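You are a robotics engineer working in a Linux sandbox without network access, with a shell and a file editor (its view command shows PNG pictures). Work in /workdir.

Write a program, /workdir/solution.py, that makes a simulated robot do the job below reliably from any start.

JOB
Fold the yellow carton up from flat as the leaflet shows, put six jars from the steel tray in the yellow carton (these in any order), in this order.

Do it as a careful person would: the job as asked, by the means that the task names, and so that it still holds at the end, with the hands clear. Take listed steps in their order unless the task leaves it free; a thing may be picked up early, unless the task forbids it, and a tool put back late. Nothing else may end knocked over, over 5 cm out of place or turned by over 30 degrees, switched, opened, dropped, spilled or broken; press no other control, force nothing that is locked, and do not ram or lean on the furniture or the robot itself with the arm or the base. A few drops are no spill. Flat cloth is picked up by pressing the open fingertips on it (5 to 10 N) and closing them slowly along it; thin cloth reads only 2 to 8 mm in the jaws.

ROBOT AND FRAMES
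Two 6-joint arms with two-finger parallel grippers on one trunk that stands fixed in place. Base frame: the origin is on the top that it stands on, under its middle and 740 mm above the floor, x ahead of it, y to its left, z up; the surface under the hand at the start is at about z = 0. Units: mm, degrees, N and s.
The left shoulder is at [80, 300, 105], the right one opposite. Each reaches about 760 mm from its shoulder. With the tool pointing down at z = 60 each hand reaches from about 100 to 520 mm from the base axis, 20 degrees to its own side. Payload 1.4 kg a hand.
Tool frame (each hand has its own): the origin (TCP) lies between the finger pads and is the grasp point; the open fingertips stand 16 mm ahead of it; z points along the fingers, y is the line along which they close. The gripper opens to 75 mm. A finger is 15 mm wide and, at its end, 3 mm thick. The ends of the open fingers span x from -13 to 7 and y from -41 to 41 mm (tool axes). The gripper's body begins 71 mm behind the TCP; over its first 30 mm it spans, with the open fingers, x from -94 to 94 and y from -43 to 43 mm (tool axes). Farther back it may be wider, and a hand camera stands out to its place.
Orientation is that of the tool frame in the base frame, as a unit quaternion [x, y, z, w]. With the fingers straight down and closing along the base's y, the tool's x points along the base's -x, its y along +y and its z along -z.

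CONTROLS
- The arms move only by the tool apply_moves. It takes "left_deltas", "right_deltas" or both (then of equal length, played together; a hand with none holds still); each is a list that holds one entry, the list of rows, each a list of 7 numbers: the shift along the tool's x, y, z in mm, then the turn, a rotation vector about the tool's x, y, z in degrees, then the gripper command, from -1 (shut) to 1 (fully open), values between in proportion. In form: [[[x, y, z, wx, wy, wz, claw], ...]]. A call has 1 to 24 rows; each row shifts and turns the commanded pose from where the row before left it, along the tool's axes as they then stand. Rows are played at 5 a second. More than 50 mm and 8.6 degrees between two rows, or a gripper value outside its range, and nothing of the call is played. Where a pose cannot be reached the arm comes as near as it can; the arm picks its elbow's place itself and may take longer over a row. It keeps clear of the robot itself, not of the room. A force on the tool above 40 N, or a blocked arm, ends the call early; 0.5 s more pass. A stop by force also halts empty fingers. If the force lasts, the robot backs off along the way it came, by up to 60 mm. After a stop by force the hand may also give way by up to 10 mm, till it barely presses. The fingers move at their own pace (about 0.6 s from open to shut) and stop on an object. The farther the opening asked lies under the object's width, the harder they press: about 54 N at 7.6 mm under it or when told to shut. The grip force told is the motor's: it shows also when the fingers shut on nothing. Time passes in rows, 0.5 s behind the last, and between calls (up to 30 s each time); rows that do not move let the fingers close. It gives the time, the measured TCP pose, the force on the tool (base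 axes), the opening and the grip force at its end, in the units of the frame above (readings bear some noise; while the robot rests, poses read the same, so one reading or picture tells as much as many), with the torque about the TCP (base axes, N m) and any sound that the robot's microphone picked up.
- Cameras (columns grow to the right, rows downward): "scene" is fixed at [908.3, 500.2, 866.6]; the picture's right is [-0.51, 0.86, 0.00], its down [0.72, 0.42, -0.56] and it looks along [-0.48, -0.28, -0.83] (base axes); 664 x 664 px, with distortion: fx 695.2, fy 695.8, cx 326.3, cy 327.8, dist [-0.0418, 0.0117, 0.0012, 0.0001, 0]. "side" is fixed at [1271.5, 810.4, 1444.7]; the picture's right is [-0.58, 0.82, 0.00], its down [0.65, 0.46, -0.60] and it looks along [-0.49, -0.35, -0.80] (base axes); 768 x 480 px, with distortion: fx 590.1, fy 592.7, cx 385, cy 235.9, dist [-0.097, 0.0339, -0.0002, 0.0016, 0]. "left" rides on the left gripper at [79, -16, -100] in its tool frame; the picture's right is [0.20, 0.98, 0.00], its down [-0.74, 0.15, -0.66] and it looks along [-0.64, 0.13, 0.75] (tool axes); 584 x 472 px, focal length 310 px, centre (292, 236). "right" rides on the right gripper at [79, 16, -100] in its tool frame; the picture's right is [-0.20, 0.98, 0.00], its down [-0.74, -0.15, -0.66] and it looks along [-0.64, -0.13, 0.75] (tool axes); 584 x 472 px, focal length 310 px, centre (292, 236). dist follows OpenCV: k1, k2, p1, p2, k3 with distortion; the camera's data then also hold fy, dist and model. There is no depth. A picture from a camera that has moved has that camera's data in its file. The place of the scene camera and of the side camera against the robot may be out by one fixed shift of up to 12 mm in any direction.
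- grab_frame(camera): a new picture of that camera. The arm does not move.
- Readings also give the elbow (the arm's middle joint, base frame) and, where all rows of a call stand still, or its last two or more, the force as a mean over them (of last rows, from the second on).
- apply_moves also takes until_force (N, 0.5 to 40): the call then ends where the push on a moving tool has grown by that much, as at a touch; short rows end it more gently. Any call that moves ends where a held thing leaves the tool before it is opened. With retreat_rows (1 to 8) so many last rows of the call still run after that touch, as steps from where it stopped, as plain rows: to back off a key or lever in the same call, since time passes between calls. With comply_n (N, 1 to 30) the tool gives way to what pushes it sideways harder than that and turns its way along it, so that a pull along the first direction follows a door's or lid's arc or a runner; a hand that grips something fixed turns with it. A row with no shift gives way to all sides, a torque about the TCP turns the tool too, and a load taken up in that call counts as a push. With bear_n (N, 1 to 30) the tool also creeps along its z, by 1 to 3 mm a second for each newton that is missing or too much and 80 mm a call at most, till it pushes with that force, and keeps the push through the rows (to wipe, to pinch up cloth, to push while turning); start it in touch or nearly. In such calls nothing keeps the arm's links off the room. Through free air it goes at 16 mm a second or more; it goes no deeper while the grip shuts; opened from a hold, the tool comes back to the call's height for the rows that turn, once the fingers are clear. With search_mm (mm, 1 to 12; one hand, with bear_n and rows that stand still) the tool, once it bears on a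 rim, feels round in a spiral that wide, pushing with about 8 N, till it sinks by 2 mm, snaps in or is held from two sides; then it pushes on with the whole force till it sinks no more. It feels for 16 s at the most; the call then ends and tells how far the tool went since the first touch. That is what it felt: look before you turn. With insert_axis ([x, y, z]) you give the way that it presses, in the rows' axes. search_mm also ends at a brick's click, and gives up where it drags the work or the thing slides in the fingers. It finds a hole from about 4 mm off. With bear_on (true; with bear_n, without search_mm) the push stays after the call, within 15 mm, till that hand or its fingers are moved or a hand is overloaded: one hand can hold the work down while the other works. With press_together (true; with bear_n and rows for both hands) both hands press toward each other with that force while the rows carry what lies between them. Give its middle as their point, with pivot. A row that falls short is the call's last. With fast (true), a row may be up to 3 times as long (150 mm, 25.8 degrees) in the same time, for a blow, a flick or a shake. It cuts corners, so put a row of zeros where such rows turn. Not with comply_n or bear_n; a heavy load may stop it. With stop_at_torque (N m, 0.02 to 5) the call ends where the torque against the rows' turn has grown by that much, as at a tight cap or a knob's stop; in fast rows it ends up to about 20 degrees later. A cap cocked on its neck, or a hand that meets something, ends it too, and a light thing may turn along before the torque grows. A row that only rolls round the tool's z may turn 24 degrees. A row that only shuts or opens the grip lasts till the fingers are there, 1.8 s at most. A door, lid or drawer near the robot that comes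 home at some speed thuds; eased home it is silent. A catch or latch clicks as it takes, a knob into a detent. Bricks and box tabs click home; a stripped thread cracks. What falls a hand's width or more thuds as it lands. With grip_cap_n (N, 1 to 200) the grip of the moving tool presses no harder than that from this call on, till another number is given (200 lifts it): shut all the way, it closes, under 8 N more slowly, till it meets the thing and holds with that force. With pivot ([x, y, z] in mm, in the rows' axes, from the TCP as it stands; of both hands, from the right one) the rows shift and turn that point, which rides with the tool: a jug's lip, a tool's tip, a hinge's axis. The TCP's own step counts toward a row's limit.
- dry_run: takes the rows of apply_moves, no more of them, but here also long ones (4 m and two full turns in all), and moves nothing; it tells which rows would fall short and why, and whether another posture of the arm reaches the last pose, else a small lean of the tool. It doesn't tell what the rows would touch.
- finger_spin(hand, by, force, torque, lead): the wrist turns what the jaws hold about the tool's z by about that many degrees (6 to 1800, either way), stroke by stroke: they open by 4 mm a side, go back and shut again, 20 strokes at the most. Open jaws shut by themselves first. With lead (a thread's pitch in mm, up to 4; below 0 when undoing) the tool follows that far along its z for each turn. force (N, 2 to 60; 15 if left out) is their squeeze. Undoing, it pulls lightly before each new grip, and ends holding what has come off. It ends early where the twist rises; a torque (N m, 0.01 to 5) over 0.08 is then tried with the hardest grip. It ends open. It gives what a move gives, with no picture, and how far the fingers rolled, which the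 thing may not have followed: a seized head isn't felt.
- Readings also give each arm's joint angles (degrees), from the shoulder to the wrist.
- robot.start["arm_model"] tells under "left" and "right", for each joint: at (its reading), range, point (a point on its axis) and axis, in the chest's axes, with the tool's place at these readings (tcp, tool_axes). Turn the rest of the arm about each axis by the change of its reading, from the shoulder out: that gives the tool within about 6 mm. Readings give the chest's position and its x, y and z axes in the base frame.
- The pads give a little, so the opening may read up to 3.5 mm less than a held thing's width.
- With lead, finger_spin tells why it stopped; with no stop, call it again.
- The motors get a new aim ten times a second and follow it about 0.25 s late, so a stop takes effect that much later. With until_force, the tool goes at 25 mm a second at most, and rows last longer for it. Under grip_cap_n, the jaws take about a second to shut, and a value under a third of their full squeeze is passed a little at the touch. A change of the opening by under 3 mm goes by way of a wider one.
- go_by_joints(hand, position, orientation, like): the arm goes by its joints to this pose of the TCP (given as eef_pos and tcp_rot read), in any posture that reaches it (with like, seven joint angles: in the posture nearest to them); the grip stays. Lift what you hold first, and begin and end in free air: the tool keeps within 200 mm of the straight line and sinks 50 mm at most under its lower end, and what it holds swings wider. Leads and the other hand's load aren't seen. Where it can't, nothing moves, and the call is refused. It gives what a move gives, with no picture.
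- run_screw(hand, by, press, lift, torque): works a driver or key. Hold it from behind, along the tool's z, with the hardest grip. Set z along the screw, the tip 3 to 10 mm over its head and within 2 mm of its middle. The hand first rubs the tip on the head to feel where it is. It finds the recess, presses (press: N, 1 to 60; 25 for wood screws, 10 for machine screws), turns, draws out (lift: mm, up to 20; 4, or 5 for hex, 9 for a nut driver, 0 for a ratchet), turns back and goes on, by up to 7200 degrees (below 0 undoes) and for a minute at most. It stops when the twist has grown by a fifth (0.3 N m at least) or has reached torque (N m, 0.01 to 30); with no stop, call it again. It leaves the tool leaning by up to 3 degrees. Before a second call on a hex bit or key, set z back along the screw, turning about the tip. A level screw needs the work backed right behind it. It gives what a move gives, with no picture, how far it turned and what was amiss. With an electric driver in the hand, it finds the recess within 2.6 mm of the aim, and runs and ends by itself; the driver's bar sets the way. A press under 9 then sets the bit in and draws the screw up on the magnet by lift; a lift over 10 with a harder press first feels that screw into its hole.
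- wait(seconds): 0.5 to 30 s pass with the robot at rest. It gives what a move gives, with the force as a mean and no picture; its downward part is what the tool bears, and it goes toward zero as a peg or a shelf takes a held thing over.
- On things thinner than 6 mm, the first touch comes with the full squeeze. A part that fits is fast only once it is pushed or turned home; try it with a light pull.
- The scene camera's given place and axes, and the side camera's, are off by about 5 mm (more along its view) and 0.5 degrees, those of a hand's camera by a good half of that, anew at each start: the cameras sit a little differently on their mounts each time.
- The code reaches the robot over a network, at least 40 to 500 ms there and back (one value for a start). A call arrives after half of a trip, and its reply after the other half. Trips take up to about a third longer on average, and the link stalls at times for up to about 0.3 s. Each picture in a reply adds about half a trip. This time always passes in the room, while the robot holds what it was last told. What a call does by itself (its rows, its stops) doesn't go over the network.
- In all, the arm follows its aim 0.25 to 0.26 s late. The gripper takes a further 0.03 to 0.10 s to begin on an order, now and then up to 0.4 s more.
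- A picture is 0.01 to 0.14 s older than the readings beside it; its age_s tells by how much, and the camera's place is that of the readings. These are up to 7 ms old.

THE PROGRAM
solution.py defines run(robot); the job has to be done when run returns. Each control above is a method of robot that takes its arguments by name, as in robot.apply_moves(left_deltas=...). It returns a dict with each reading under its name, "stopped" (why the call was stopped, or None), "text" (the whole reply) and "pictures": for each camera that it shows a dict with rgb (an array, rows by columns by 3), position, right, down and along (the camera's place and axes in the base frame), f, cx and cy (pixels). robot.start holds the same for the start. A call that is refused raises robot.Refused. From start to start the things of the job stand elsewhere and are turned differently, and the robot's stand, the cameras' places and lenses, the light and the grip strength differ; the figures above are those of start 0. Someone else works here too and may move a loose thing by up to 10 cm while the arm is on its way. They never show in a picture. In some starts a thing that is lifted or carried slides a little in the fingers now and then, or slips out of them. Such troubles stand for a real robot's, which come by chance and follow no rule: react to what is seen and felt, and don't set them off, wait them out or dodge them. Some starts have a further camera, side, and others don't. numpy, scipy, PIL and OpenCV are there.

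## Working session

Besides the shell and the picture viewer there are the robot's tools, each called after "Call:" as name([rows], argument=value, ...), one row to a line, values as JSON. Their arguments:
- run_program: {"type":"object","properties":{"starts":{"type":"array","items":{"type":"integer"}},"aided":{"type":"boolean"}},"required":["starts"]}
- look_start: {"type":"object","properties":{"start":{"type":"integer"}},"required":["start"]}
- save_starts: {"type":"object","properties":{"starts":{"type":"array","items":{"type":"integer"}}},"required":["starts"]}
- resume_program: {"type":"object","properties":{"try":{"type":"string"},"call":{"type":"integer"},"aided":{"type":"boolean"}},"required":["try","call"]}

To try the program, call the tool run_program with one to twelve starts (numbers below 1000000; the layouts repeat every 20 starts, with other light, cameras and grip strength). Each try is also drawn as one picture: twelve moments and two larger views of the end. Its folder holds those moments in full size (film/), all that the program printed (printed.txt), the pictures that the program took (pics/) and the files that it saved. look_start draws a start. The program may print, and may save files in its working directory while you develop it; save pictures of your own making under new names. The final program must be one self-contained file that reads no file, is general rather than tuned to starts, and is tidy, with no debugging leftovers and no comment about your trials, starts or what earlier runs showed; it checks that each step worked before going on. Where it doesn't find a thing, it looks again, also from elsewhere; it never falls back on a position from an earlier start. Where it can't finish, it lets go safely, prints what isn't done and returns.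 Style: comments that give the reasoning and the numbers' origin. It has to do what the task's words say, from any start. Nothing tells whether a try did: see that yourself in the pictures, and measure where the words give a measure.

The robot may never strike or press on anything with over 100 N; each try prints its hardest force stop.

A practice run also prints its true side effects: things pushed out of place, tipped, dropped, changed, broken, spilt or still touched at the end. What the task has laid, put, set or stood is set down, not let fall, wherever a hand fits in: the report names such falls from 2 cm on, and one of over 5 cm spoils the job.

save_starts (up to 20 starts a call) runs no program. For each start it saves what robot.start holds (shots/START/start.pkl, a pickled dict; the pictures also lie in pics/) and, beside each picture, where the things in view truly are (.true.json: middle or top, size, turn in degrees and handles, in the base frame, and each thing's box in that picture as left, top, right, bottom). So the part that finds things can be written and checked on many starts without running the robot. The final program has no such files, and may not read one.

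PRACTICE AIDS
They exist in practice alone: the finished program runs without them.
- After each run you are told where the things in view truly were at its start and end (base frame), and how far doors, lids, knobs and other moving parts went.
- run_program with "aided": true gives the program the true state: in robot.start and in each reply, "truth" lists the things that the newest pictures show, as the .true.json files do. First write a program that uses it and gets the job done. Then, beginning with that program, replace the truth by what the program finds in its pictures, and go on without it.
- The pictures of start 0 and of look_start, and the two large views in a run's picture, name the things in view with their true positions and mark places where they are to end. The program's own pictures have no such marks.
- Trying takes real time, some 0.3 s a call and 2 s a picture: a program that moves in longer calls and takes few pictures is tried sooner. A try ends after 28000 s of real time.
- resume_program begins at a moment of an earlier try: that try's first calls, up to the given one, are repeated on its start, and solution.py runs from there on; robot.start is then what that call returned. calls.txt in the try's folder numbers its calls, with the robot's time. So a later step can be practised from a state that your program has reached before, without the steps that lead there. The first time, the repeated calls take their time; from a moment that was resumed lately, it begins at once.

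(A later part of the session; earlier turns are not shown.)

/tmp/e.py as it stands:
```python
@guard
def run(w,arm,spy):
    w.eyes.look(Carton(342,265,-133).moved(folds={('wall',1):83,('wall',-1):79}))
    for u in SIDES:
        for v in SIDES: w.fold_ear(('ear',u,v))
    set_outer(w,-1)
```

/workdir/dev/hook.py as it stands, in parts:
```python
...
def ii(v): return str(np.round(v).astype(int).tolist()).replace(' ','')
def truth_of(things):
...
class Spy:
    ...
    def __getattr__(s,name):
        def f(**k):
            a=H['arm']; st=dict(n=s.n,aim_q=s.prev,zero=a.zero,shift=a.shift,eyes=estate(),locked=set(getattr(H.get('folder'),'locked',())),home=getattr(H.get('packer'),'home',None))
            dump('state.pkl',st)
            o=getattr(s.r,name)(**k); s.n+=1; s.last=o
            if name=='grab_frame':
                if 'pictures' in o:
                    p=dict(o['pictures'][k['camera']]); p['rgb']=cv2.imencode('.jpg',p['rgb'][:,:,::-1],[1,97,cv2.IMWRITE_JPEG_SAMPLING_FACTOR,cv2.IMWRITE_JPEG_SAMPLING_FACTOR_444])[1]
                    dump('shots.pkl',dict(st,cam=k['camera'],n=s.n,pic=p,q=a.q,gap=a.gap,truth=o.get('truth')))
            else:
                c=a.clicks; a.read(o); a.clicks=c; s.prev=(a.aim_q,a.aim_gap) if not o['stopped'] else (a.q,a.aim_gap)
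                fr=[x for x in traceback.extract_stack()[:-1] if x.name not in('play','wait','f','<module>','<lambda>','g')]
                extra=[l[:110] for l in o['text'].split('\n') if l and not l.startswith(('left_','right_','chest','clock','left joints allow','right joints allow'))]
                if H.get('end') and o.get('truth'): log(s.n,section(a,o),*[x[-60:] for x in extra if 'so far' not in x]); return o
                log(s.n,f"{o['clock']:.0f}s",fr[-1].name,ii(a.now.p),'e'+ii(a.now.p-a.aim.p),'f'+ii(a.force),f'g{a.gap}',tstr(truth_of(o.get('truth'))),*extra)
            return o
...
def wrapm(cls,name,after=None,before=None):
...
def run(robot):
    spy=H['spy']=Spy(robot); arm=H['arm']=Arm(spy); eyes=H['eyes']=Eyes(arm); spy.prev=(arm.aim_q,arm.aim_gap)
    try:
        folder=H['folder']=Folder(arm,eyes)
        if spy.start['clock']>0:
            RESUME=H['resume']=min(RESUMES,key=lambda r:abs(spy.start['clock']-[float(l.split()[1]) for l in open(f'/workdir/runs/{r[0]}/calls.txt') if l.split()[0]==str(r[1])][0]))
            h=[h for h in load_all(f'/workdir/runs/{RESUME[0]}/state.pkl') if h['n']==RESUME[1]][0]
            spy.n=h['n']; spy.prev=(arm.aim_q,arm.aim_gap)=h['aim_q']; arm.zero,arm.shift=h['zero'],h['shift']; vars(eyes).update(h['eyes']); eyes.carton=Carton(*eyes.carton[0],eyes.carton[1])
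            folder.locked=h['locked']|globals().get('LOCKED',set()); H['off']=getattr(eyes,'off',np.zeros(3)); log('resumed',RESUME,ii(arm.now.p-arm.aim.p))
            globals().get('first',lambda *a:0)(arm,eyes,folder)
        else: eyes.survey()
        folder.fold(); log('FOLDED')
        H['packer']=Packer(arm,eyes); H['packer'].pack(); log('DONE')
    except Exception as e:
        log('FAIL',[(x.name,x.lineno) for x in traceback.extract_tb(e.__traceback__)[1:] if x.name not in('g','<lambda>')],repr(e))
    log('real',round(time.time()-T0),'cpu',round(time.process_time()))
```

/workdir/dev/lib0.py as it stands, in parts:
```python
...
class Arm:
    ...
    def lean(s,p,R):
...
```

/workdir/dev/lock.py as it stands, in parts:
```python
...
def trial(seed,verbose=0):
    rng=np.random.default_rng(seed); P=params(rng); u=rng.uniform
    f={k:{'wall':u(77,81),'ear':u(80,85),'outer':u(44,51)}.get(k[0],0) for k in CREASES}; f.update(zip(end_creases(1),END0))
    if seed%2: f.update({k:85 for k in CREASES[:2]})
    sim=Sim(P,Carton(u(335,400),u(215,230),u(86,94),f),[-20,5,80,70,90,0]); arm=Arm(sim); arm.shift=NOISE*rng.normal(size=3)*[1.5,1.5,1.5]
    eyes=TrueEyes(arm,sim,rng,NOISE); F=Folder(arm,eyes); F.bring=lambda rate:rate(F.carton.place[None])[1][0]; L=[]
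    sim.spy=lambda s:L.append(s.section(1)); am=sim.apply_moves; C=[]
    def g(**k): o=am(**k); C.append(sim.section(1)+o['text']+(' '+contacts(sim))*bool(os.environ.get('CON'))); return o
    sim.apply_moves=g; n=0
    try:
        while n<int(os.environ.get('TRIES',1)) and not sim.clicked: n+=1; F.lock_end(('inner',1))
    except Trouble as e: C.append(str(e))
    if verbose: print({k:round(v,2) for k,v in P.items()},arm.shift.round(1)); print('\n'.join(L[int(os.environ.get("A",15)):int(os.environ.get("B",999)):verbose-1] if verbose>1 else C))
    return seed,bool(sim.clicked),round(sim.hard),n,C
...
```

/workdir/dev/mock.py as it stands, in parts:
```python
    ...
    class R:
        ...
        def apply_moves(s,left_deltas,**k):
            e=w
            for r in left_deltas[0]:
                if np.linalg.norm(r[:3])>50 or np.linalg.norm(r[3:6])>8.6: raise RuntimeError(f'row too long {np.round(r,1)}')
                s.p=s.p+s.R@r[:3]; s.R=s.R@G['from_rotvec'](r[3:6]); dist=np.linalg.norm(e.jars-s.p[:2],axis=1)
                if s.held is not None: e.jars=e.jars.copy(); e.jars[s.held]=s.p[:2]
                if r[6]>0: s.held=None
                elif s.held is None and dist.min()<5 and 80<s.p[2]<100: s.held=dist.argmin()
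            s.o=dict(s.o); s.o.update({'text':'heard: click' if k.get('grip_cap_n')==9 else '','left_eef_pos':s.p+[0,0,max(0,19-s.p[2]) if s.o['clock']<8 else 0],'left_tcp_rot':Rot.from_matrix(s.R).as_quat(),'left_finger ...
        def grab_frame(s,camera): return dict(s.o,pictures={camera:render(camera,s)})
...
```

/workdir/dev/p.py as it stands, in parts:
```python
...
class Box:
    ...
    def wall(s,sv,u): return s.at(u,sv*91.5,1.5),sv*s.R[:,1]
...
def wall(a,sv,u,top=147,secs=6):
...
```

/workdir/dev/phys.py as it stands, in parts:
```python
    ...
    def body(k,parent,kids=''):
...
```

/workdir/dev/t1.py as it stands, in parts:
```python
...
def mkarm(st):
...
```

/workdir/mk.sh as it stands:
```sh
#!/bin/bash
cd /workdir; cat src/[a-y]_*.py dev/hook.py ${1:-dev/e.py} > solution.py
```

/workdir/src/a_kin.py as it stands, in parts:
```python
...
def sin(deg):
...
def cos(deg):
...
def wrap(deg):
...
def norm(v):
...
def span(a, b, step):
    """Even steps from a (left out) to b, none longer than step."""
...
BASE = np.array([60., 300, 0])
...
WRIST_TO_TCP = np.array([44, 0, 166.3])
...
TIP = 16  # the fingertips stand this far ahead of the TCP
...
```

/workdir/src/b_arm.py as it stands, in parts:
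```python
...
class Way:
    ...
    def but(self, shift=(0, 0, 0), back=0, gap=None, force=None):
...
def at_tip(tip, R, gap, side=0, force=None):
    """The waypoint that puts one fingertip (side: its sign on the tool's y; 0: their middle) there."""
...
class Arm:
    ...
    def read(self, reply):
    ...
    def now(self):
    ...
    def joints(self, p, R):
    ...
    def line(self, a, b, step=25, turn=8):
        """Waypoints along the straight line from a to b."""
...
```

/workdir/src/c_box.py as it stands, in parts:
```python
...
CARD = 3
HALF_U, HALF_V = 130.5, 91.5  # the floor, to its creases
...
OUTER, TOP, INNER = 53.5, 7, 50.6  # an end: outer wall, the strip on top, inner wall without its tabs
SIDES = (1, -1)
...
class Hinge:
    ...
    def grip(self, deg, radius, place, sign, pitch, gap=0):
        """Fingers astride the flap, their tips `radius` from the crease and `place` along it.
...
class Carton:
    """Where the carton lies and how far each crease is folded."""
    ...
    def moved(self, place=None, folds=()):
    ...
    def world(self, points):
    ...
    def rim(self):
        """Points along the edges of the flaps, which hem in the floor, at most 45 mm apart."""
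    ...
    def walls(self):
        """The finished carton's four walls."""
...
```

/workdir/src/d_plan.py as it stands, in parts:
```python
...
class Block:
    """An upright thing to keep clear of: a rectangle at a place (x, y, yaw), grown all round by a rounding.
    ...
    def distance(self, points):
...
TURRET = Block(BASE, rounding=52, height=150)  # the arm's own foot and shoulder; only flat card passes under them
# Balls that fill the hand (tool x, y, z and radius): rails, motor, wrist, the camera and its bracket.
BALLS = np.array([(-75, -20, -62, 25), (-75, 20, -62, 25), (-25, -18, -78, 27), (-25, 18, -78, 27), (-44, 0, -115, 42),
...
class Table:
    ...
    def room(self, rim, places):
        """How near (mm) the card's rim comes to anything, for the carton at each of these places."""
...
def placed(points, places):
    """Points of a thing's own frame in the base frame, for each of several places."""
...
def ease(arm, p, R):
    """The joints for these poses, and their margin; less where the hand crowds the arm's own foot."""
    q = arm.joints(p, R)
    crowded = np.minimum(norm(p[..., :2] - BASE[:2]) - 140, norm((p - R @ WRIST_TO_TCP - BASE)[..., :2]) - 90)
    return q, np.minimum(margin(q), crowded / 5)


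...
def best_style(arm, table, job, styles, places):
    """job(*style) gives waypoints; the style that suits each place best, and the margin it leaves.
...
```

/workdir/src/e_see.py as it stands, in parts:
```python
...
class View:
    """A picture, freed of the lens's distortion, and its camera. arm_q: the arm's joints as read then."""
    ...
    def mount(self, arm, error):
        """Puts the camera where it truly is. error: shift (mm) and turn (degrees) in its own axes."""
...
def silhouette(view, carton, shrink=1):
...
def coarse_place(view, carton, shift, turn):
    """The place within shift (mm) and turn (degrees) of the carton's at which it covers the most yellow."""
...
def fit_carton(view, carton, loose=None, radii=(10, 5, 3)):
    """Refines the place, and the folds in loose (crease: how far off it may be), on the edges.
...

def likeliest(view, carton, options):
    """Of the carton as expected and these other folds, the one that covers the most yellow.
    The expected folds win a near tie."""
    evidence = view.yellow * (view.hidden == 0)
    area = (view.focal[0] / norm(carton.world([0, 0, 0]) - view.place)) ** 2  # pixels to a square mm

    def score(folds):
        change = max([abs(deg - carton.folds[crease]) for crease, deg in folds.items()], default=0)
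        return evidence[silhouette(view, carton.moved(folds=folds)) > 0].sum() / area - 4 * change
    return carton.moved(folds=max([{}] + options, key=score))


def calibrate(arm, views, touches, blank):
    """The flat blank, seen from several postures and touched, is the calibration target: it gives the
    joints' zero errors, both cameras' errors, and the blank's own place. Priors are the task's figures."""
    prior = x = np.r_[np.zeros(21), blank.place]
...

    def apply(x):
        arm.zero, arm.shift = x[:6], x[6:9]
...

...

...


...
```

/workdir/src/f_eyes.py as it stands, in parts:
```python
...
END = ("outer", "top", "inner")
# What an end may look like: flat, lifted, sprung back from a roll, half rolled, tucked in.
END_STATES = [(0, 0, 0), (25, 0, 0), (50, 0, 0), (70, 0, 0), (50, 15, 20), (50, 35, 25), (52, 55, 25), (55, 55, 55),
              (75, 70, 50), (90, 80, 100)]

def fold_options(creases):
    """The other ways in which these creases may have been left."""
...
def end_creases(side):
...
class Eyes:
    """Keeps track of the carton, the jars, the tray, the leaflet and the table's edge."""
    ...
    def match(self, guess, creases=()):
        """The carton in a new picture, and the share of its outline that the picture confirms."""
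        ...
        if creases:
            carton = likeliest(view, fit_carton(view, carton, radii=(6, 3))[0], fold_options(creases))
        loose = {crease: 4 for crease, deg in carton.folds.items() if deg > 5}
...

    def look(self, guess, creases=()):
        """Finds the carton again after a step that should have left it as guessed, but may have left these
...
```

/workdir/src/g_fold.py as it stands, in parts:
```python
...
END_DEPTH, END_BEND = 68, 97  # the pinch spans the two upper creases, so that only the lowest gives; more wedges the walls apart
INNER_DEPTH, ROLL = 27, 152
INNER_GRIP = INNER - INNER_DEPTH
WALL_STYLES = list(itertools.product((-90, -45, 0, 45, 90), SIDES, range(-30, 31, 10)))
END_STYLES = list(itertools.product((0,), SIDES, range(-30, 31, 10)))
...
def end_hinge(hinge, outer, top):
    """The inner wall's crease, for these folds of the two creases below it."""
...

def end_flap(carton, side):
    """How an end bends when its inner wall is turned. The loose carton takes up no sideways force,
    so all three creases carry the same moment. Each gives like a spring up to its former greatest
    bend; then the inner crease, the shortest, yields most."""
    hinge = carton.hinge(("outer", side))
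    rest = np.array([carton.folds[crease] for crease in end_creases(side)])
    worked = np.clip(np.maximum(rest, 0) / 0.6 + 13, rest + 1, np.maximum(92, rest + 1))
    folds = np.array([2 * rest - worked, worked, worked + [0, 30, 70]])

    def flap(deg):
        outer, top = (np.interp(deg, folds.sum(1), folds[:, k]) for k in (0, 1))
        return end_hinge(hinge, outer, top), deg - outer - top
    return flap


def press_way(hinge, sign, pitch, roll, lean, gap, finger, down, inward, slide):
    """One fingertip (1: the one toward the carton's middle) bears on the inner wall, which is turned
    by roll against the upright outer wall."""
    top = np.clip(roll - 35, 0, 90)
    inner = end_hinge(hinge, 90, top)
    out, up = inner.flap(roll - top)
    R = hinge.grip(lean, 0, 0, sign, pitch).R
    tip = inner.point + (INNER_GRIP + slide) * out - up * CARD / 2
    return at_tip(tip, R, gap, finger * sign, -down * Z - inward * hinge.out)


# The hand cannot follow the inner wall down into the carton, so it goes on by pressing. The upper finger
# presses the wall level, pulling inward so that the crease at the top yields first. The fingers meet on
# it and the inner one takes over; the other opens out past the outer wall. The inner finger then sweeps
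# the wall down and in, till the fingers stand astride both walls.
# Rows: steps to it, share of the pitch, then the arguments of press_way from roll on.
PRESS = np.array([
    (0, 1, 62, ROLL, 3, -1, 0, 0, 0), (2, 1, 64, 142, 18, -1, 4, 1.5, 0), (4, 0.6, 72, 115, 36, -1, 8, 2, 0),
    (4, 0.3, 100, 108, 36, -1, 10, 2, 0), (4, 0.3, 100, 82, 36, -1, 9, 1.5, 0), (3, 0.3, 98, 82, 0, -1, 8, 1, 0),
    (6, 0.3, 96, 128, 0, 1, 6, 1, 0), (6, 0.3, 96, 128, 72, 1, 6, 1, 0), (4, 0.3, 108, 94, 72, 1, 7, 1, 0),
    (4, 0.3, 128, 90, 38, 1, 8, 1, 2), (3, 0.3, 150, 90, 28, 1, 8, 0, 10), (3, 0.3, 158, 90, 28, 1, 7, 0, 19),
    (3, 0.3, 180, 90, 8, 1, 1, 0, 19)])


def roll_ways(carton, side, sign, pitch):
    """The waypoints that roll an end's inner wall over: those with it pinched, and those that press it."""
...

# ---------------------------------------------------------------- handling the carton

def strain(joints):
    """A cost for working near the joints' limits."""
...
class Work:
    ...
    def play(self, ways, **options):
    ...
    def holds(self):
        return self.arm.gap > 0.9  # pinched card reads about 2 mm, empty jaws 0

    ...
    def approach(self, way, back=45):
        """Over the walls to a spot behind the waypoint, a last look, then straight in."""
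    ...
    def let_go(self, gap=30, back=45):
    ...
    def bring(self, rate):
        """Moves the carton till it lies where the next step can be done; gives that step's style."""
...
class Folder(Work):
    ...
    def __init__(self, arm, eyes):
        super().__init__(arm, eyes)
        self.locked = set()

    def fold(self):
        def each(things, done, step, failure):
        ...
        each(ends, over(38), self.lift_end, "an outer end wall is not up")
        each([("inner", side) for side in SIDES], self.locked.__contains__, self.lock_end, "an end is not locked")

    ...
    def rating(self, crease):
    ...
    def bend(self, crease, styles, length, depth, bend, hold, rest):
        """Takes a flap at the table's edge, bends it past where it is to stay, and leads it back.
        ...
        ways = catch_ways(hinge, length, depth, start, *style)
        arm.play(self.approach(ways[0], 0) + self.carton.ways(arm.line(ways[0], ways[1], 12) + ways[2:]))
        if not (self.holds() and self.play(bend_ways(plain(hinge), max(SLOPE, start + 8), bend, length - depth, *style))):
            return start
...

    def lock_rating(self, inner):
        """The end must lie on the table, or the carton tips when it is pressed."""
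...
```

```bash
cd /workdir; cp -r src src_old2; python3 - <<'EOF'
import re
f='src/g_fold.py'; s=open(f).read()
s=s.replace("INNER_DEPTH, ROLL = 27, 152\n","INNER_DEPTH, ROLL = 24, 152  # rolled further, the gripper's body meets the long walls\n")
a=s.index("def end_flap("); b=s.index("# ---------------------------------------------------------------- handling the carton")
s=s[:a]+'''def end_flap(carton, side):
    """How an end bends when its inner wall is turned. The loose carton takes up no sideways force,
    so all three creases carry the same moment, and each gives like a spring up to its former
    greatest bend. Beyond that it is the top crease that is to yield."""
    hinge = carton.hinge(("outer", side))
    rest = np.array([carton.folds[crease] for crease in end_creases(side)])
    worked = np.clip(np.maximum(rest, 0) / 0.6 + 13, rest + 1, np.maximum(92, rest + 1))
    folds = np.array([2 * rest - worked, worked, worked + [0, 100, 0]])

    def flap(deg):
        outer, top = (np.interp(deg, folds.sum(1), folds[:, k]) for k in (0, 1))
        return end_hinge(hinge, outer, top), deg - outer - top
    return flap


def rolled_way(carton, side, sign, pitch):
    """The pinch on the inner wall at the end of the roll, with the outer wall upright."""
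    return end_hinge(carton.hinge(("outer", side)), 91, ROLL - 104).grip(13, INNER_GRIP, 0, sign, pitch)


def roll_ways(carton, side, sign, pitch):
    """The waypoints that take an end's inner wall, and those that roll it over the carton."""
    hinge, flap = carton.hinge(("outer", side)), end_flap(carton, side)
    rest = min(ROLL, sum(carton.folds[crease] for crease in end_creases(side)))
    start = max(68, rest)  # the wrist may not reach a flatter pose, so the closing fingers lift the flap to this
    out, up = hinge.flap(start)

    def lifted(deg, spare=0):
        inner, fold = flap(deg)
        gap = CARD + INNER_DEPTH * sin(start - deg) / cos(start - deg)
        tip = inner.point + INNER * inner.flap(fold)[0] - INNER_DEPTH * out + up * (gap - CARD) / 2
        return at_tip(tip, hinge.grip(start, 0, 0, sign, pitch).R, gap, 0).but(gap=gap + spare)

    taken = [lifted(rest, 30)] * 2 + [lifted(rest, 10)] + [lifted(deg) for deg in np.linspace(rest, start, 3)]
    ways = [inner.grip(fold, INNER_GRIP, 0, sign, pitch) for inner, fold in map(flap, span(start, ROLL, 6))]
    last = rolled_way(carton, side, sign, pitch)
    ways += [last.but(p - last.p) for p in np.linspace(ways[-1].p, last.p, int(norm(ways[-1].p - last.p) / 4) + 1)[1:]]
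    # The two upper creases are about equally strong, but the tabs only reach their slots if the upper bend lies in
    # the top one. A push downward loads that one the more. It may begin once the pinch is inside the outer wall's
    # foot; a pull inward, against the table's friction, keeps that wall upright under it.
    rolled = []
    for way in ways:
        inside = (hinge.point - way.p - TIP * way.R[:, 2]) @ hinge.out
        down, inward, drag = (np.interp(inside, at, (0, most)) for at, most in (((-4, 14), 9), ((-21, 5), 3), ((-4, 30), 6)))
        rolled.append(way.but(-drag * hinge.out, force=-down * Z - inward * hinge.out))
    return taken + [lifted(start, -CARD)] * 2, rolled


def press_way(hinge, sign, pitch, roll, lean, gap, finger, down, inward, slide):
    """One fingertip (1: the one toward the carton's middle) bears on the inner wall, which is turned
    by roll against the upright outer wall. The fingers slope by lean."""
    top = np.clip(roll - 12, 0, 92)
    inner = end_hinge(hinge, 90, top)
    out, up = inner.flap(roll - top)
    R = hinge.grip(lean, 0, 0, sign, pitch).R
    tip = inner.point + (INNER_GRIP + slide) * out - up * CARD / 2
    return at_tip(tip, R, gap, finger * sign, -down * Z - inward * hinge.out)


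# The hand cannot follow the inner wall down into the carton, so it goes on by pressing. The upper finger
# presses the wall level. The fingers meet on it and the inner one takes over; the other opens out past the
# outer wall. The inner finger then sweeps the wall down and in, till the fingers stand astride both walls;
# it slides near to the wall's edge, or the tabs would jam on the floor.
# Rows: steps to it, share of the pitch, then the arguments of press_way from roll on.
PRESS = np.array([
    (0, 1, 62, ROLL, 3, -1, 6, 1, 0), (2, 1, 64, 142, 18, -1, 4, 1, 0), (4, 0.6, 72, 115, 32, -1, 4.5, 1, 0),
    (3, 0.3, 92, 106, 32, -1, 5, 0.5, 0), (4, 0.3, 94, 82, 32, -1, 5, 0.5, 0), (3, 0.3, 92, 82, 0, -1, 5, 0.5, 0),
    (5, 0.3, 90, 116, 0, 1, 4.5, 0.5, 3), (7, 0.3, 90, 116, 60, 1, 4.5, 0.5, 3), (3, 0.3, 104, 94, 60, 1, 5, 0.5, 3),
    (4, 0.3, 128, 92, 42, 1, 6, 0, 2), (3, 0.3, 145, 94, 35, 1, 7, 0, 9), (3, 0.3, 152, 96, 32, 1, 5, 0, 17),
    (4, 0.3, 180, 88, 8, 1, 0, 0, 17)])


def press_ways(carton, side, sign, pitch):
    rows = np.vstack([np.linspace(a[1:], b[1:], int(b[0]) + 1)[1:] for a, b in zip(PRESS, PRESS[1:])])
    ways = [press_way(carton.hinge(("outer", side)), sign, pitch * share, *key) for share, *key in rows]
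    for way, gap in zip(ways[1:], rows[:, 3]):
        way.gap = gap  # the fingers answer a row sooner than the arm
    return ways


def seat_way(carton, side, sign, pitch):
    """Fingers astride an end's two walls, their tips some 15 mm over the floor."""
    return press_way(carton.hinge(("outer", side)), sign, pitch * PRESS[-1, 1], 180, 90, 8, 1, 0, 0, 15).but(gap=0)


'''+s[b:]
s=s.replace("""        return self.arm.gap > 0.9  # pinched card reads about 2 mm, empty jaws 0""","""        return 0.9 < self.arm.gap < 12  # pinched card reads about 2 mm, empty jaws 0""")
s=s.replace("""        arm.play(self.approach(ways[0], 0) + self.carton.ways(arm.line(ways[0], ways[1], 12) + ways[2:]))
        if not (self.holds() and self.play(""","""        there = arm.play(self.approach(ways[0], 0) + self.carton.ways(arm.line(ways[0], ways[1], 12) + ways[2:]), insist=True)
        if not (there and self.holds() and self.play(""")
s=s.replace("""        self.locked = set()
""","""        self.clicked = set()
""")
s=s.replace("""        each([("inner", side) for side in SIDES], self.locked.__contains__, self.lock_end, "an end is not locked")""","""        each([("inner", side) for side in SIDES], self.locked, self.lock_end, "an end is not locked")""")
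a=s.index("    def lock_rating(")
s=s[:a]+'''    def locked(self, inner):
        return inner in self.clicked and self.tucked(inner[1])

    def lock_rating(self, inner):
        """The end must lie on the table, or the carton tips when it is pressed. It must face the table's edge:
        any other way, the forearm comes too near to the leaflet or to the arm's own foot."""
        arm, carton, table, side = self.arm, self.carton, self.table(), inner[1]
        tucked, drifted = self.tucked(side), carton.rim() - 15 * side * X  # the hand drags the carton a little

        def job(_, sign, pitch):
            if tucked:
                return [seat_way(carton, side, sign, pitch).but(back=back) for back in (0, 40)]
            taken, rolled = roll_ways(carton, side, sign, pitch)
            return [taken[0].but(back=25)] + rolled[::-4][::-1] + press_ways(carton, side, sign, pitch)[::-6][::-1]

        def rate(places):
            cost, chosen = np.full(len(places), np.inf), np.zeros(len(places), int)
            inside = table.edge - placed([[side * HALF_U, v, 0] for v in (-40, 40)], places)[..., 1].max(1)
            askew = abs(wrap(places[:, 2] - 90 * side))
            near = np.flatnonzero((inside > 0) & (askew < 35))
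            chosen[near], joints = best_style(arm, table, job, END_STYLES, places[near])
            cost[near] = (strain(joints) + 6 * abs(np.array(END_STYLES)[chosen[near], -1]) + askew[near] ** 2 / 2 +
                          np.maximum(0, 14 - inside[near]) ** 2 + np.clip(12 - table.room(drifted, places[near]), 0, 15) ** 2)
            return cost, chosen
        return rate

    def roll_end(self, side, style):
        """Rolls the inner wall over, and presses it down till the fingers stand astride both walls."""
        arm = self.arm
        taken, rolled = roll_ways(self.carton, side, *style)
        there = arm.play(self.approach(taken[0], 30) + self.carton.ways(taken[1:]), insist=True)
        if not (there and self.holds() and self.play(rolled, insist=True) and self.holds()):
            return False
        # The carton has slid along with the hand.
        planned, = self.carton.ways([rolled_way(self.carton, side, *style)])
        self.eyes.carton = self.carton.moved(self.carton.place + (arm.now.p - planned.p) * [1, 1, 0])
        ways = press_ways(self.carton, side, *style)
        # The pauses between calls fall where one finger rests on the level wall.
        return all(self.play(part, insist=True) for part in (ways[:21], ways[21:31], ways[31:]))

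    def seat_end(self, seat):
        """Squeezed hard, the two walls stand askew and the tabs stay over their slots. Held lightly and pushed
        down, the fingers slide on the outer wall and draw the inner one home. True if both walls were held."""
        arm, clicks = self.arm, self.arm.clicks
        for squeeze in (10, 17):
            self.play([seat.but(force=-Z)] * 3, insist=True, grip_cap_n=200)
            if not (6 < arm.gap < 11 and arm.now.p[2] < seat.p[2] + 9):
                return False
            self.play([seat] * 3, insist=True, grip_cap_n=squeeze)
            for force in np.linspace(8, 15 + 1.1 * squeeze, 4):  # the fingers slide at about 1.5 times the squeeze
                if arm.clicks == clicks:
                    self.play([seat.but(force=-force * Z)] * 2, insist=True)
            if arm.clicks > clicks:
                break
            loose = arm.now.but(gap=13)
            arm.play([loose] * 2 + self.carton.ways([seat.but(gap=13)] * 2), insist=True, grip_cap_n=200)
        return True

    def lock_end(self, inner):
        arm, side = self.arm, inner[1]
        _, *style = END_STYLES[self.bring(self.rating(inner))]
        clicks, seat = arm.clicks, seat_way(self.carton, side, *style)
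        astride = arm.play(self.approach(seat.but(gap=50), 55)) if self.tucked(side) else self.roll_end(side, style)
        held = astride and self.seat_end(seat)
        if arm.clicks > clicks:
            self.clicked.add(inner)
        arm.play([arm.now.but(gap=60)] * 2, insist=True, grip_cap_n=200)
        self.let_go(60, 60)
        state = END_STATES[-1] if held and inner in self.clicked else END_STATES[-3]
        self.eyes.look(self.carton.moved(folds=zip(end_creases(side), state)), end_creases(side))


'''
open(f,'w').write(s)

f='src/d_plan.py'; s=open(f).read()
s=s.replace('''    """The joints for these poses, and their margin; less where the hand crowds the arm's own foot."""
    q = arm.joints(p, R)
    crowded = np.minimum(norm(p[..., :2] - BASE[:2]) - 140, norm((p - R @ WRIST_TO_TCP - BASE)[..., :2]) - 90)
''','''    """The joints for these poses, and their margin; less where the hand crowds the robot's own body."""
    q = arm.joints(p, R)
    crowded = np.minimum(norm(p[..., :2] - BASE[:2]) - 140, norm((p - R @ WRIST_TO_TCP - BASE)[..., :2]) - 90)
    for part, clear in KEEP_OFF:
        crowded = np.minimum(crowded, BEAM.distance(p + R @ part) - clear)
''')
s=s.replace('''# Balls that fill the hand''','''# The robot keeps its hand off the beam that carries the arms. How far, by dry runs: fingers, camera, gripper's body.
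BEAM = Block((BASE[0], 0, 0), (0, 400), height=105)
KEEP_OFF = (((0, 0, 0), 80), ((79, -16, -100), 85), ((-44, 0, -90), 112))
# Balls that fill the hand''')
open(f,'w').write(s)

f='src/f_eyes.py'; s=open(f).read()
s=s.replace('''# What an end may look like: flat, lifted, sprung back from a roll, half rolled, tucked in.
END_STATES = [(0, 0, 0), (25, 0, 0), (50, 0, 0), (70, 0, 0), (50, 15, 20), (50, 35, 25), (52, 55, 25), (55, 55, 55),
              (75, 70, 50), (90, 80, 100)]''','''# What an end may look like: flat, lifted, sprung back from a roll, half rolled, tucked in.
END_STATES = [(0, 0, 0), (25, 0, 0), (50, 0, 0), (70, 0, 0), (45, 12, 12), (46, 30, 8), (40, 15, 40), (48, 50, 10),
              (50, 52, 30), (52, 42, 62), (75, 70, 50), (90, 80, 100)]''')
s=s.replace('''            carton = likeliest(view, fit_carton(view, carton, radii=(6, 3))[0], fold_options(creases))''','''            carton = likeliest(view, carton, fold_options(creases), 45 * (len(creases) > 1))''')
open(f,'w').write(s)

f='src/e_see.py'; s=open(f).read()
a=s.index("def likeliest("); b=s.index("def calibrate(")
s=s[:a]+'''def likeliest(view, carton, options, shift):
    """Of the carton as expected and these other folds, the one that covers the most yellow; the expected folds
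    win a near tie. A great flap that stands otherwise misleads about the place, so that is sought again within shift."""
    evidence = view.yellow * (view.hidden == 0)
    area = (view.focal[0] / norm(carton.world([0, 0, 0]) - view.place)) ** 2  # pixels to a square mm
    carton = fit_carton(view, carton, radii=(6, 3))[0]
    scored = []
    for folds in [{}] + options:
        other = carton.moved(folds=folds)
        if shift:
            other = fit_carton(view, coarse_place(view, other, shift, 6), radii=(6, 3))[0]
        change = max([abs(deg - carton.folds[crease]) for crease, deg in folds.items()], default=0)
        scored.append((evidence[silhouette(view, other) > 0].sum() / area - 4 * change, other))
    return max(scored, key=lambda entry: entry[0])[1]


'''+s[b:]
open(f,'w').write(s)
EOF
sed -i "s/locked=set(getattr(H.get('folder'),'locked',()))/locked=set(getattr(H.get('folder'),'clicked',()))/; s/folder.locked=h/folder.clicked=h/" dev/hook.py
cat > dev/t9.py <<'EOF'
# re-run match on logged pictures: t9.py RUN_START call side [state index]
exec(open('/workdir/dev/t1.py').read().split("if __name__")[0])
exec(open('/workdir/dev/hook.py').read().split("class Spy")[0])
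def load_all(name):
    L=[]
    with open(name,'rb') as fh:
        try:
            while 1: L.append(pickle.load(fh))
        except EOFError: return L
def eyes_at(run,s):
    st=int(run.split('start')[1]); arm=mkarm(st); arm.zero,arm.shift,arm.q=s['zero'],s['shift'],s['q']; e=Eyes(arm); vars(e).update(s['eyes']); 
    if 'carton' in s['eyes']: e.carton=Carton(*e.carton[0],e.carton[1])
    p=dict(s['pic']); p['rgb']=cv2.imdecode(p['rgb'],1)[:,:,::-1]; e.snap=lambda camera='scene':View(p,arm.q).mount(arm,e.errors[s['cam']]); return e
if __name__=='__main__':
  for run,calls in (('026_start8',(129,147,159,166)),('026_start11',(142,152,167,174)),('026_start0',(128,148)),('026_start3',(155,195))):
    S={s['n']:s for s in load_all(f'runs/{run}/shots.pkl')}
    for n in calls:
        if n not in S: print(run,n,'?',[k for k in S if abs(k-n)<4]); continue
        s=S[n]; e=eyes_at(run,s); t=truth_of(s['truth']); side=1 if t[0][2]>0 else -1
        for state in END_STATES[-1],END_STATES[-3]:
            t0=time.time(); c,sh=e.match(e.carton.moved(folds=zip(end_creases(side),state)),end_creases(side))
            print(run[4:],n,'true',[round(abs(t[1].get(k,0))) for k in end_creases(side)],'seen',[round(c.folds[k]) for k in end_creases(side)],ii(wrap(c.place-t[0]-e.off)),round(sh,2),round(time.time()-t0,1))
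EOF
python3 dev/t9.py
```

```text
start8 129 true [37, 8, 45] seen [38, 13, 40] [1,1,-1] 0.97 2.2
start8 129 true [37, 8, 45] seen [38, 13, 40] [1,1,-1] 0.97 2.1
start8 147 true [33, 9, 50] seen [34, 16, 42] [1,1,-1] 0.97 2.0
start8 147 true [33, 9, 50] seen [34, 16, 42] [1,1,-1] 0.97 1.6
start8 159 true [33, 9, 47] seen [35, 14, 40] [1,1,-1] 0.96 1.6
start8 159 true [33, 9, 47] seen [35, 14, 40] [1,1,-1] 0.96 2.3
start8 166 true [38, 8, 39] seen [38, 11, 36] [1,0,0] 0.98 1.4
start8 166 true [38, 8, 39] seen [38, 11, 36] [1,0,0] 0.98 1.9
start11 142 true [52, 33, 71] seen [53, 39, 63] [4,0,-1] 1.0 1.5
start11 142 true [52, 33, 71] seen [53, 39, 63] [4,0,-1] 1.0 1.7
start11 152 true [52, 33, 71] seen [53, 37, 62] [4,1,-1] 0.99 1.4
start11 152 true [52, 33, 71] seen [53, 37, 62] [4,1,-1] 0.99 1.3
start11 167 true [57, 32, 76] seen [58, 37, 62] [4,1,-1] 0.99 1.3
start11 167 true [57, 32, 76] seen [58, 37, 62] [4,1,-1] 0.99 1.5
start11 174 true [54, 32, 78] seen [55, 38, 64] [3,0,-1] 0.99 2.1
start11 174 true [54, 32, 78] seen [55, 38, 64] [3,0,-1] 0.99 2.2
start0 128 true [90, 81, 98] seen [88, 80, 100] [2,1,0] 0.98 1.5
start0 128 true [90, 81, 98] seen [88, 80, 100] [2,1,0] 0.98 1.5
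start0 148 true [0, 0, 0] seen [88, 79, 100] [2,0,0] 0.9 1.4
start0 148 true [0, 0, 0] seen [88, 79, 100] [2,0,0] 0.9 1.2
start3 155 true [90, 81, 98] seen [90, 79, 100] [3,1,-1] 0.98 1.9
start3 155 true [90, 81, 98] seen [90, 79, 100] [3,1,-1] 0.98 1.7
start3 195 true [0, 0, 0] seen [89, 83, 104] [4,0,0] 0.87 1.4
start3 195 true [0, 0, 0] seen [89, 83, 104] [4,0,0] 0.87 1.7
```

```bash
cd /workdir; sed -i "s/rng=np.random.default_rng(seed); P=params(rng); u=rng.uniform/rng=np.random.default_rng(seed); P=params(rng); u=rng.uniform; P['strict']=int(os.environ.get('STRICT',0))/" dev/lock.py; NOISE=2 BAD=4 python3 dev/lock.py 0:40; STRICT=1 NOISE=2 BAD=0 python3 dev/lock.py 0:20; STRICT=1 NOISE=2 python3 dev/lock.py 1 1 | cut -c1-130
```

```text
ok 40/40 bad force [12. 14. 16.] tries [ 0 40] 134s
ok 20/20 bad force [12.  14.1 16. ] tries [ 0 20] 46s
{'muf': 1.23, 'mut': 0.78, 'muc': 0.34, 'rho': 215.89, 'fr': 0.88, 'k': 0.98, 'My': 0.73, 'hard': 0.04, 'net': 0.3, 'gd': 0.03, 'g
1.8 o47 t-0 i-0 L69 g44 A(r57 n15) B(r42 n-26) Ax-91 z78 F[0,-0] in0
4.2 o63 t3 i3 L68 g3 A(r24 n1) B(r24 n-1) Ax-38 z77 F[0,-0] in0
7.8 o87 t55 i8 L151 g3 A(r24 n1) B(r24 n-1) Ax23 z72 F[0,8] in22
12.7 o90 t83 i9 L116 g-0 A(r23 n3) B(r23 n3) Ax30 z57 F[1,4] in22
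15.4 o90 t96 i10 L94 g60 A(r-35 n-11) B(r23 n2) Ax-30 z54 F[1,5] in22
18.8 o88 t84 i86 L87 g15 A(r33 n-14) B(r35 n1) Ax-2 z21 F[-1,5] in20
20.0 o89 t79 i102 L89 g10 A(r35 n-8) B(r35 n1) Ax-2 z22 F[-1,5] in22
21.3 o89 t83 i97 L89 g10 A(r34 n-8) B(r34 n1) Ax-2 z21 F[-1,4] in22 heard: click, click
22.3 o84 t72 i69 L88 g60 A(r8 n-42) B(r50 n1) Ax-23 z22 F[-0,1] in20
24.0 o48 t58 i54 L89 g60 A(r5 n31) B(r62 n13) Ax-39 z80 F[0,-0] in35
```

```bash
cd /workdir; ./mk.sh; (NOISE=4 python3 dev/mock.py 0:5 > /tmp/m1.txt 2>&1 &  NOISE=4 python3 dev/mock.py 8:13 > /tmp/m2.txt 2>&1; wait); cat /tmp/m1.txt /tmp/m2.txt
```

```text
0 452s cpu70 wPPPwCeeCeelClCkCkkkk FAIL [('fold', 1370), ('each', 1361), ('until', 1247)] Trouble('an end is not locked')
1 428s cpu58 wPwCeeCeellCkCkkkk FAIL [('fold', 1370), ('each', 1361), ('until', 1247)] Trouble('an end is not locked')
2 429s cpu62 wPwCeeCeellCkCkkkk FAIL [('fold', 1370), ('each', 1361), ('until', 1247)] Trouble('an end is not locked')
3 432s cpu66 wPPwCeeCeellCkCkkkk FAIL [('fold', 1370), ('each', 1361), ('until', 1247)] Trouble('an end is not locked')
4 438s cpu66 wPPwCeeCeellCkCkkkk FAIL [('fold', 1370), ('each', 1361), ('until', 1247)] Trouble('an end is not locked')
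8 426s cpu57 wPwCeeCeellCkCkkkk FAIL [('fold', 1370), ('each', 1361), ('until', 1247)] Trouble('an end is not locked')
9 439s cpu71 wPwCeeCeelClCkCkkkk FAIL [('fold', 1370), ('each', 1361), ('until', 1247)] Trouble('an end is not locked')
10 438s cpu75 wPwCeeCeelClCkCkkkk FAIL [('fold', 1370), ('each', 1361), ('until', 1247)] Trouble('an end is not locked')
11 447s cpu80 wPPwCeeCeelClCkCkkkk FAIL [('fold', 1370), ('each', 1361), ('until', 1247)] Trouble('an end is not locked')
12 428s cpu56 wPwCeeCeellCkCkkkk FAIL [('fold', 1370), ('each', 1361), ('until', 1247)] Trouble('an end is not locked')
```

```bash
cd /workdir; sed -i "s/k.get('grip_cap_n')==9/k.get('grip_cap_n')==10/" dev/mock.py; (NOISE=4 python3 dev/mock.py 0:5 > /tmp/m1.txt 2>&1 &  NOISE=4 python3 dev/mock.py 8:13 > /tmp/m2.txt 2>&1; wait); cat /tmp/m1.txt /tmp/m2.txt
```

```text
0 432s cpu96 wPPPwCeeCeelClCkCkCCT 20 20 30 35 40 45R ok
1 407s cpu70 wPwCeeCeellCkCkCCT 15 15 25 25 45 45R ok
2 393s cpu68 wPwCeeCeellCkCkCT 20 25 30 35 40 50R ok
3 411s cpu93 wPPwCeeCeellCkCkCCT 20 20 30 35 40 50R ok
4 416s cpu80 wPPwCeeCeellCkCkCCT 20 25 30 35 40 50R ok
8 394s cpu85 wPwCeeCeellCkCkCT 25 25 25 40 45 50R ok
9 424s cpu79 wPwCeeCeelClCkCkCCT 20 25 30 40 40 50R ok
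10 402s cpu66 wPwCeeCeelClCkCkCT 25 25 25 40 45 50R ok
11 435s cpu92 wPPwCeeCeelClCkCkCCT 15 15 25 30 45 45RR ok
12 391s cpu69 wPwCeeCeellCkCkCT 25 25 30 40 40 45R ok
```

```bash
cd /workdir
python3 - <<'EOF'
f='/workdir/dev/hook.py'; s=open(f).read()
s=s.replace("def load_all(name):","""def _sec(s,side,*a): H['end']=side; H.pop('p0',None); H['tf']={}
def _unsec(*a): H['end']=None
wrapm(Folder,'roll_end',before=_sec); wrapm(Work,'let_go',before=_unsec); wrapm(Arm,'withdraw',before=_unsec)
def load_all(name):""")
open(f,'w').write(s)
EOF
./mk.sh; cat S
```

```text
#!/bin/bash
# one-line story of each start of the latest run
r=${1:-$(ls /workdir/runs | tail -1 | cut -c1-3)}
python3 - $r <<'P'
import sys,glob,re
ab={'push':'P','carry':'C','raise_wall':'w','fold_ear':'e','lift_end':'l','lock_end':'k','draw_tray':'T','return_tray':'R','move_jar':'j','right_jar':'U'}
for d in sorted(glob.glob(f'/workdir/runs/{sys.argv[1]}_*')):
    o=''; 
    for l in open(d+'/log.txt'):
        w=l.split()
        if l.startswith('>>'): o+=' '+ab.get(w[1],w[1])+(re.search(r'@(\d+)',l)[1])
        elif 'TROUBLE' in l: o+='!('+' '.join(w[2:])[:40]+')'
        elif 'click' in l: o+='*'*l.count('click')
        elif 'stopped' in l: o+='~' if 'left the tool' in l else '#'
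        elif 'heard' in l: o+='{'+l.split('heard:')[1].strip()[:12]+'}'
        elif w and w[0] in('DONE','FAIL','real','FOLDED'): o+=' '+(l.strip()[-100:])
    print(d.split('/')[-1],o)
P
```

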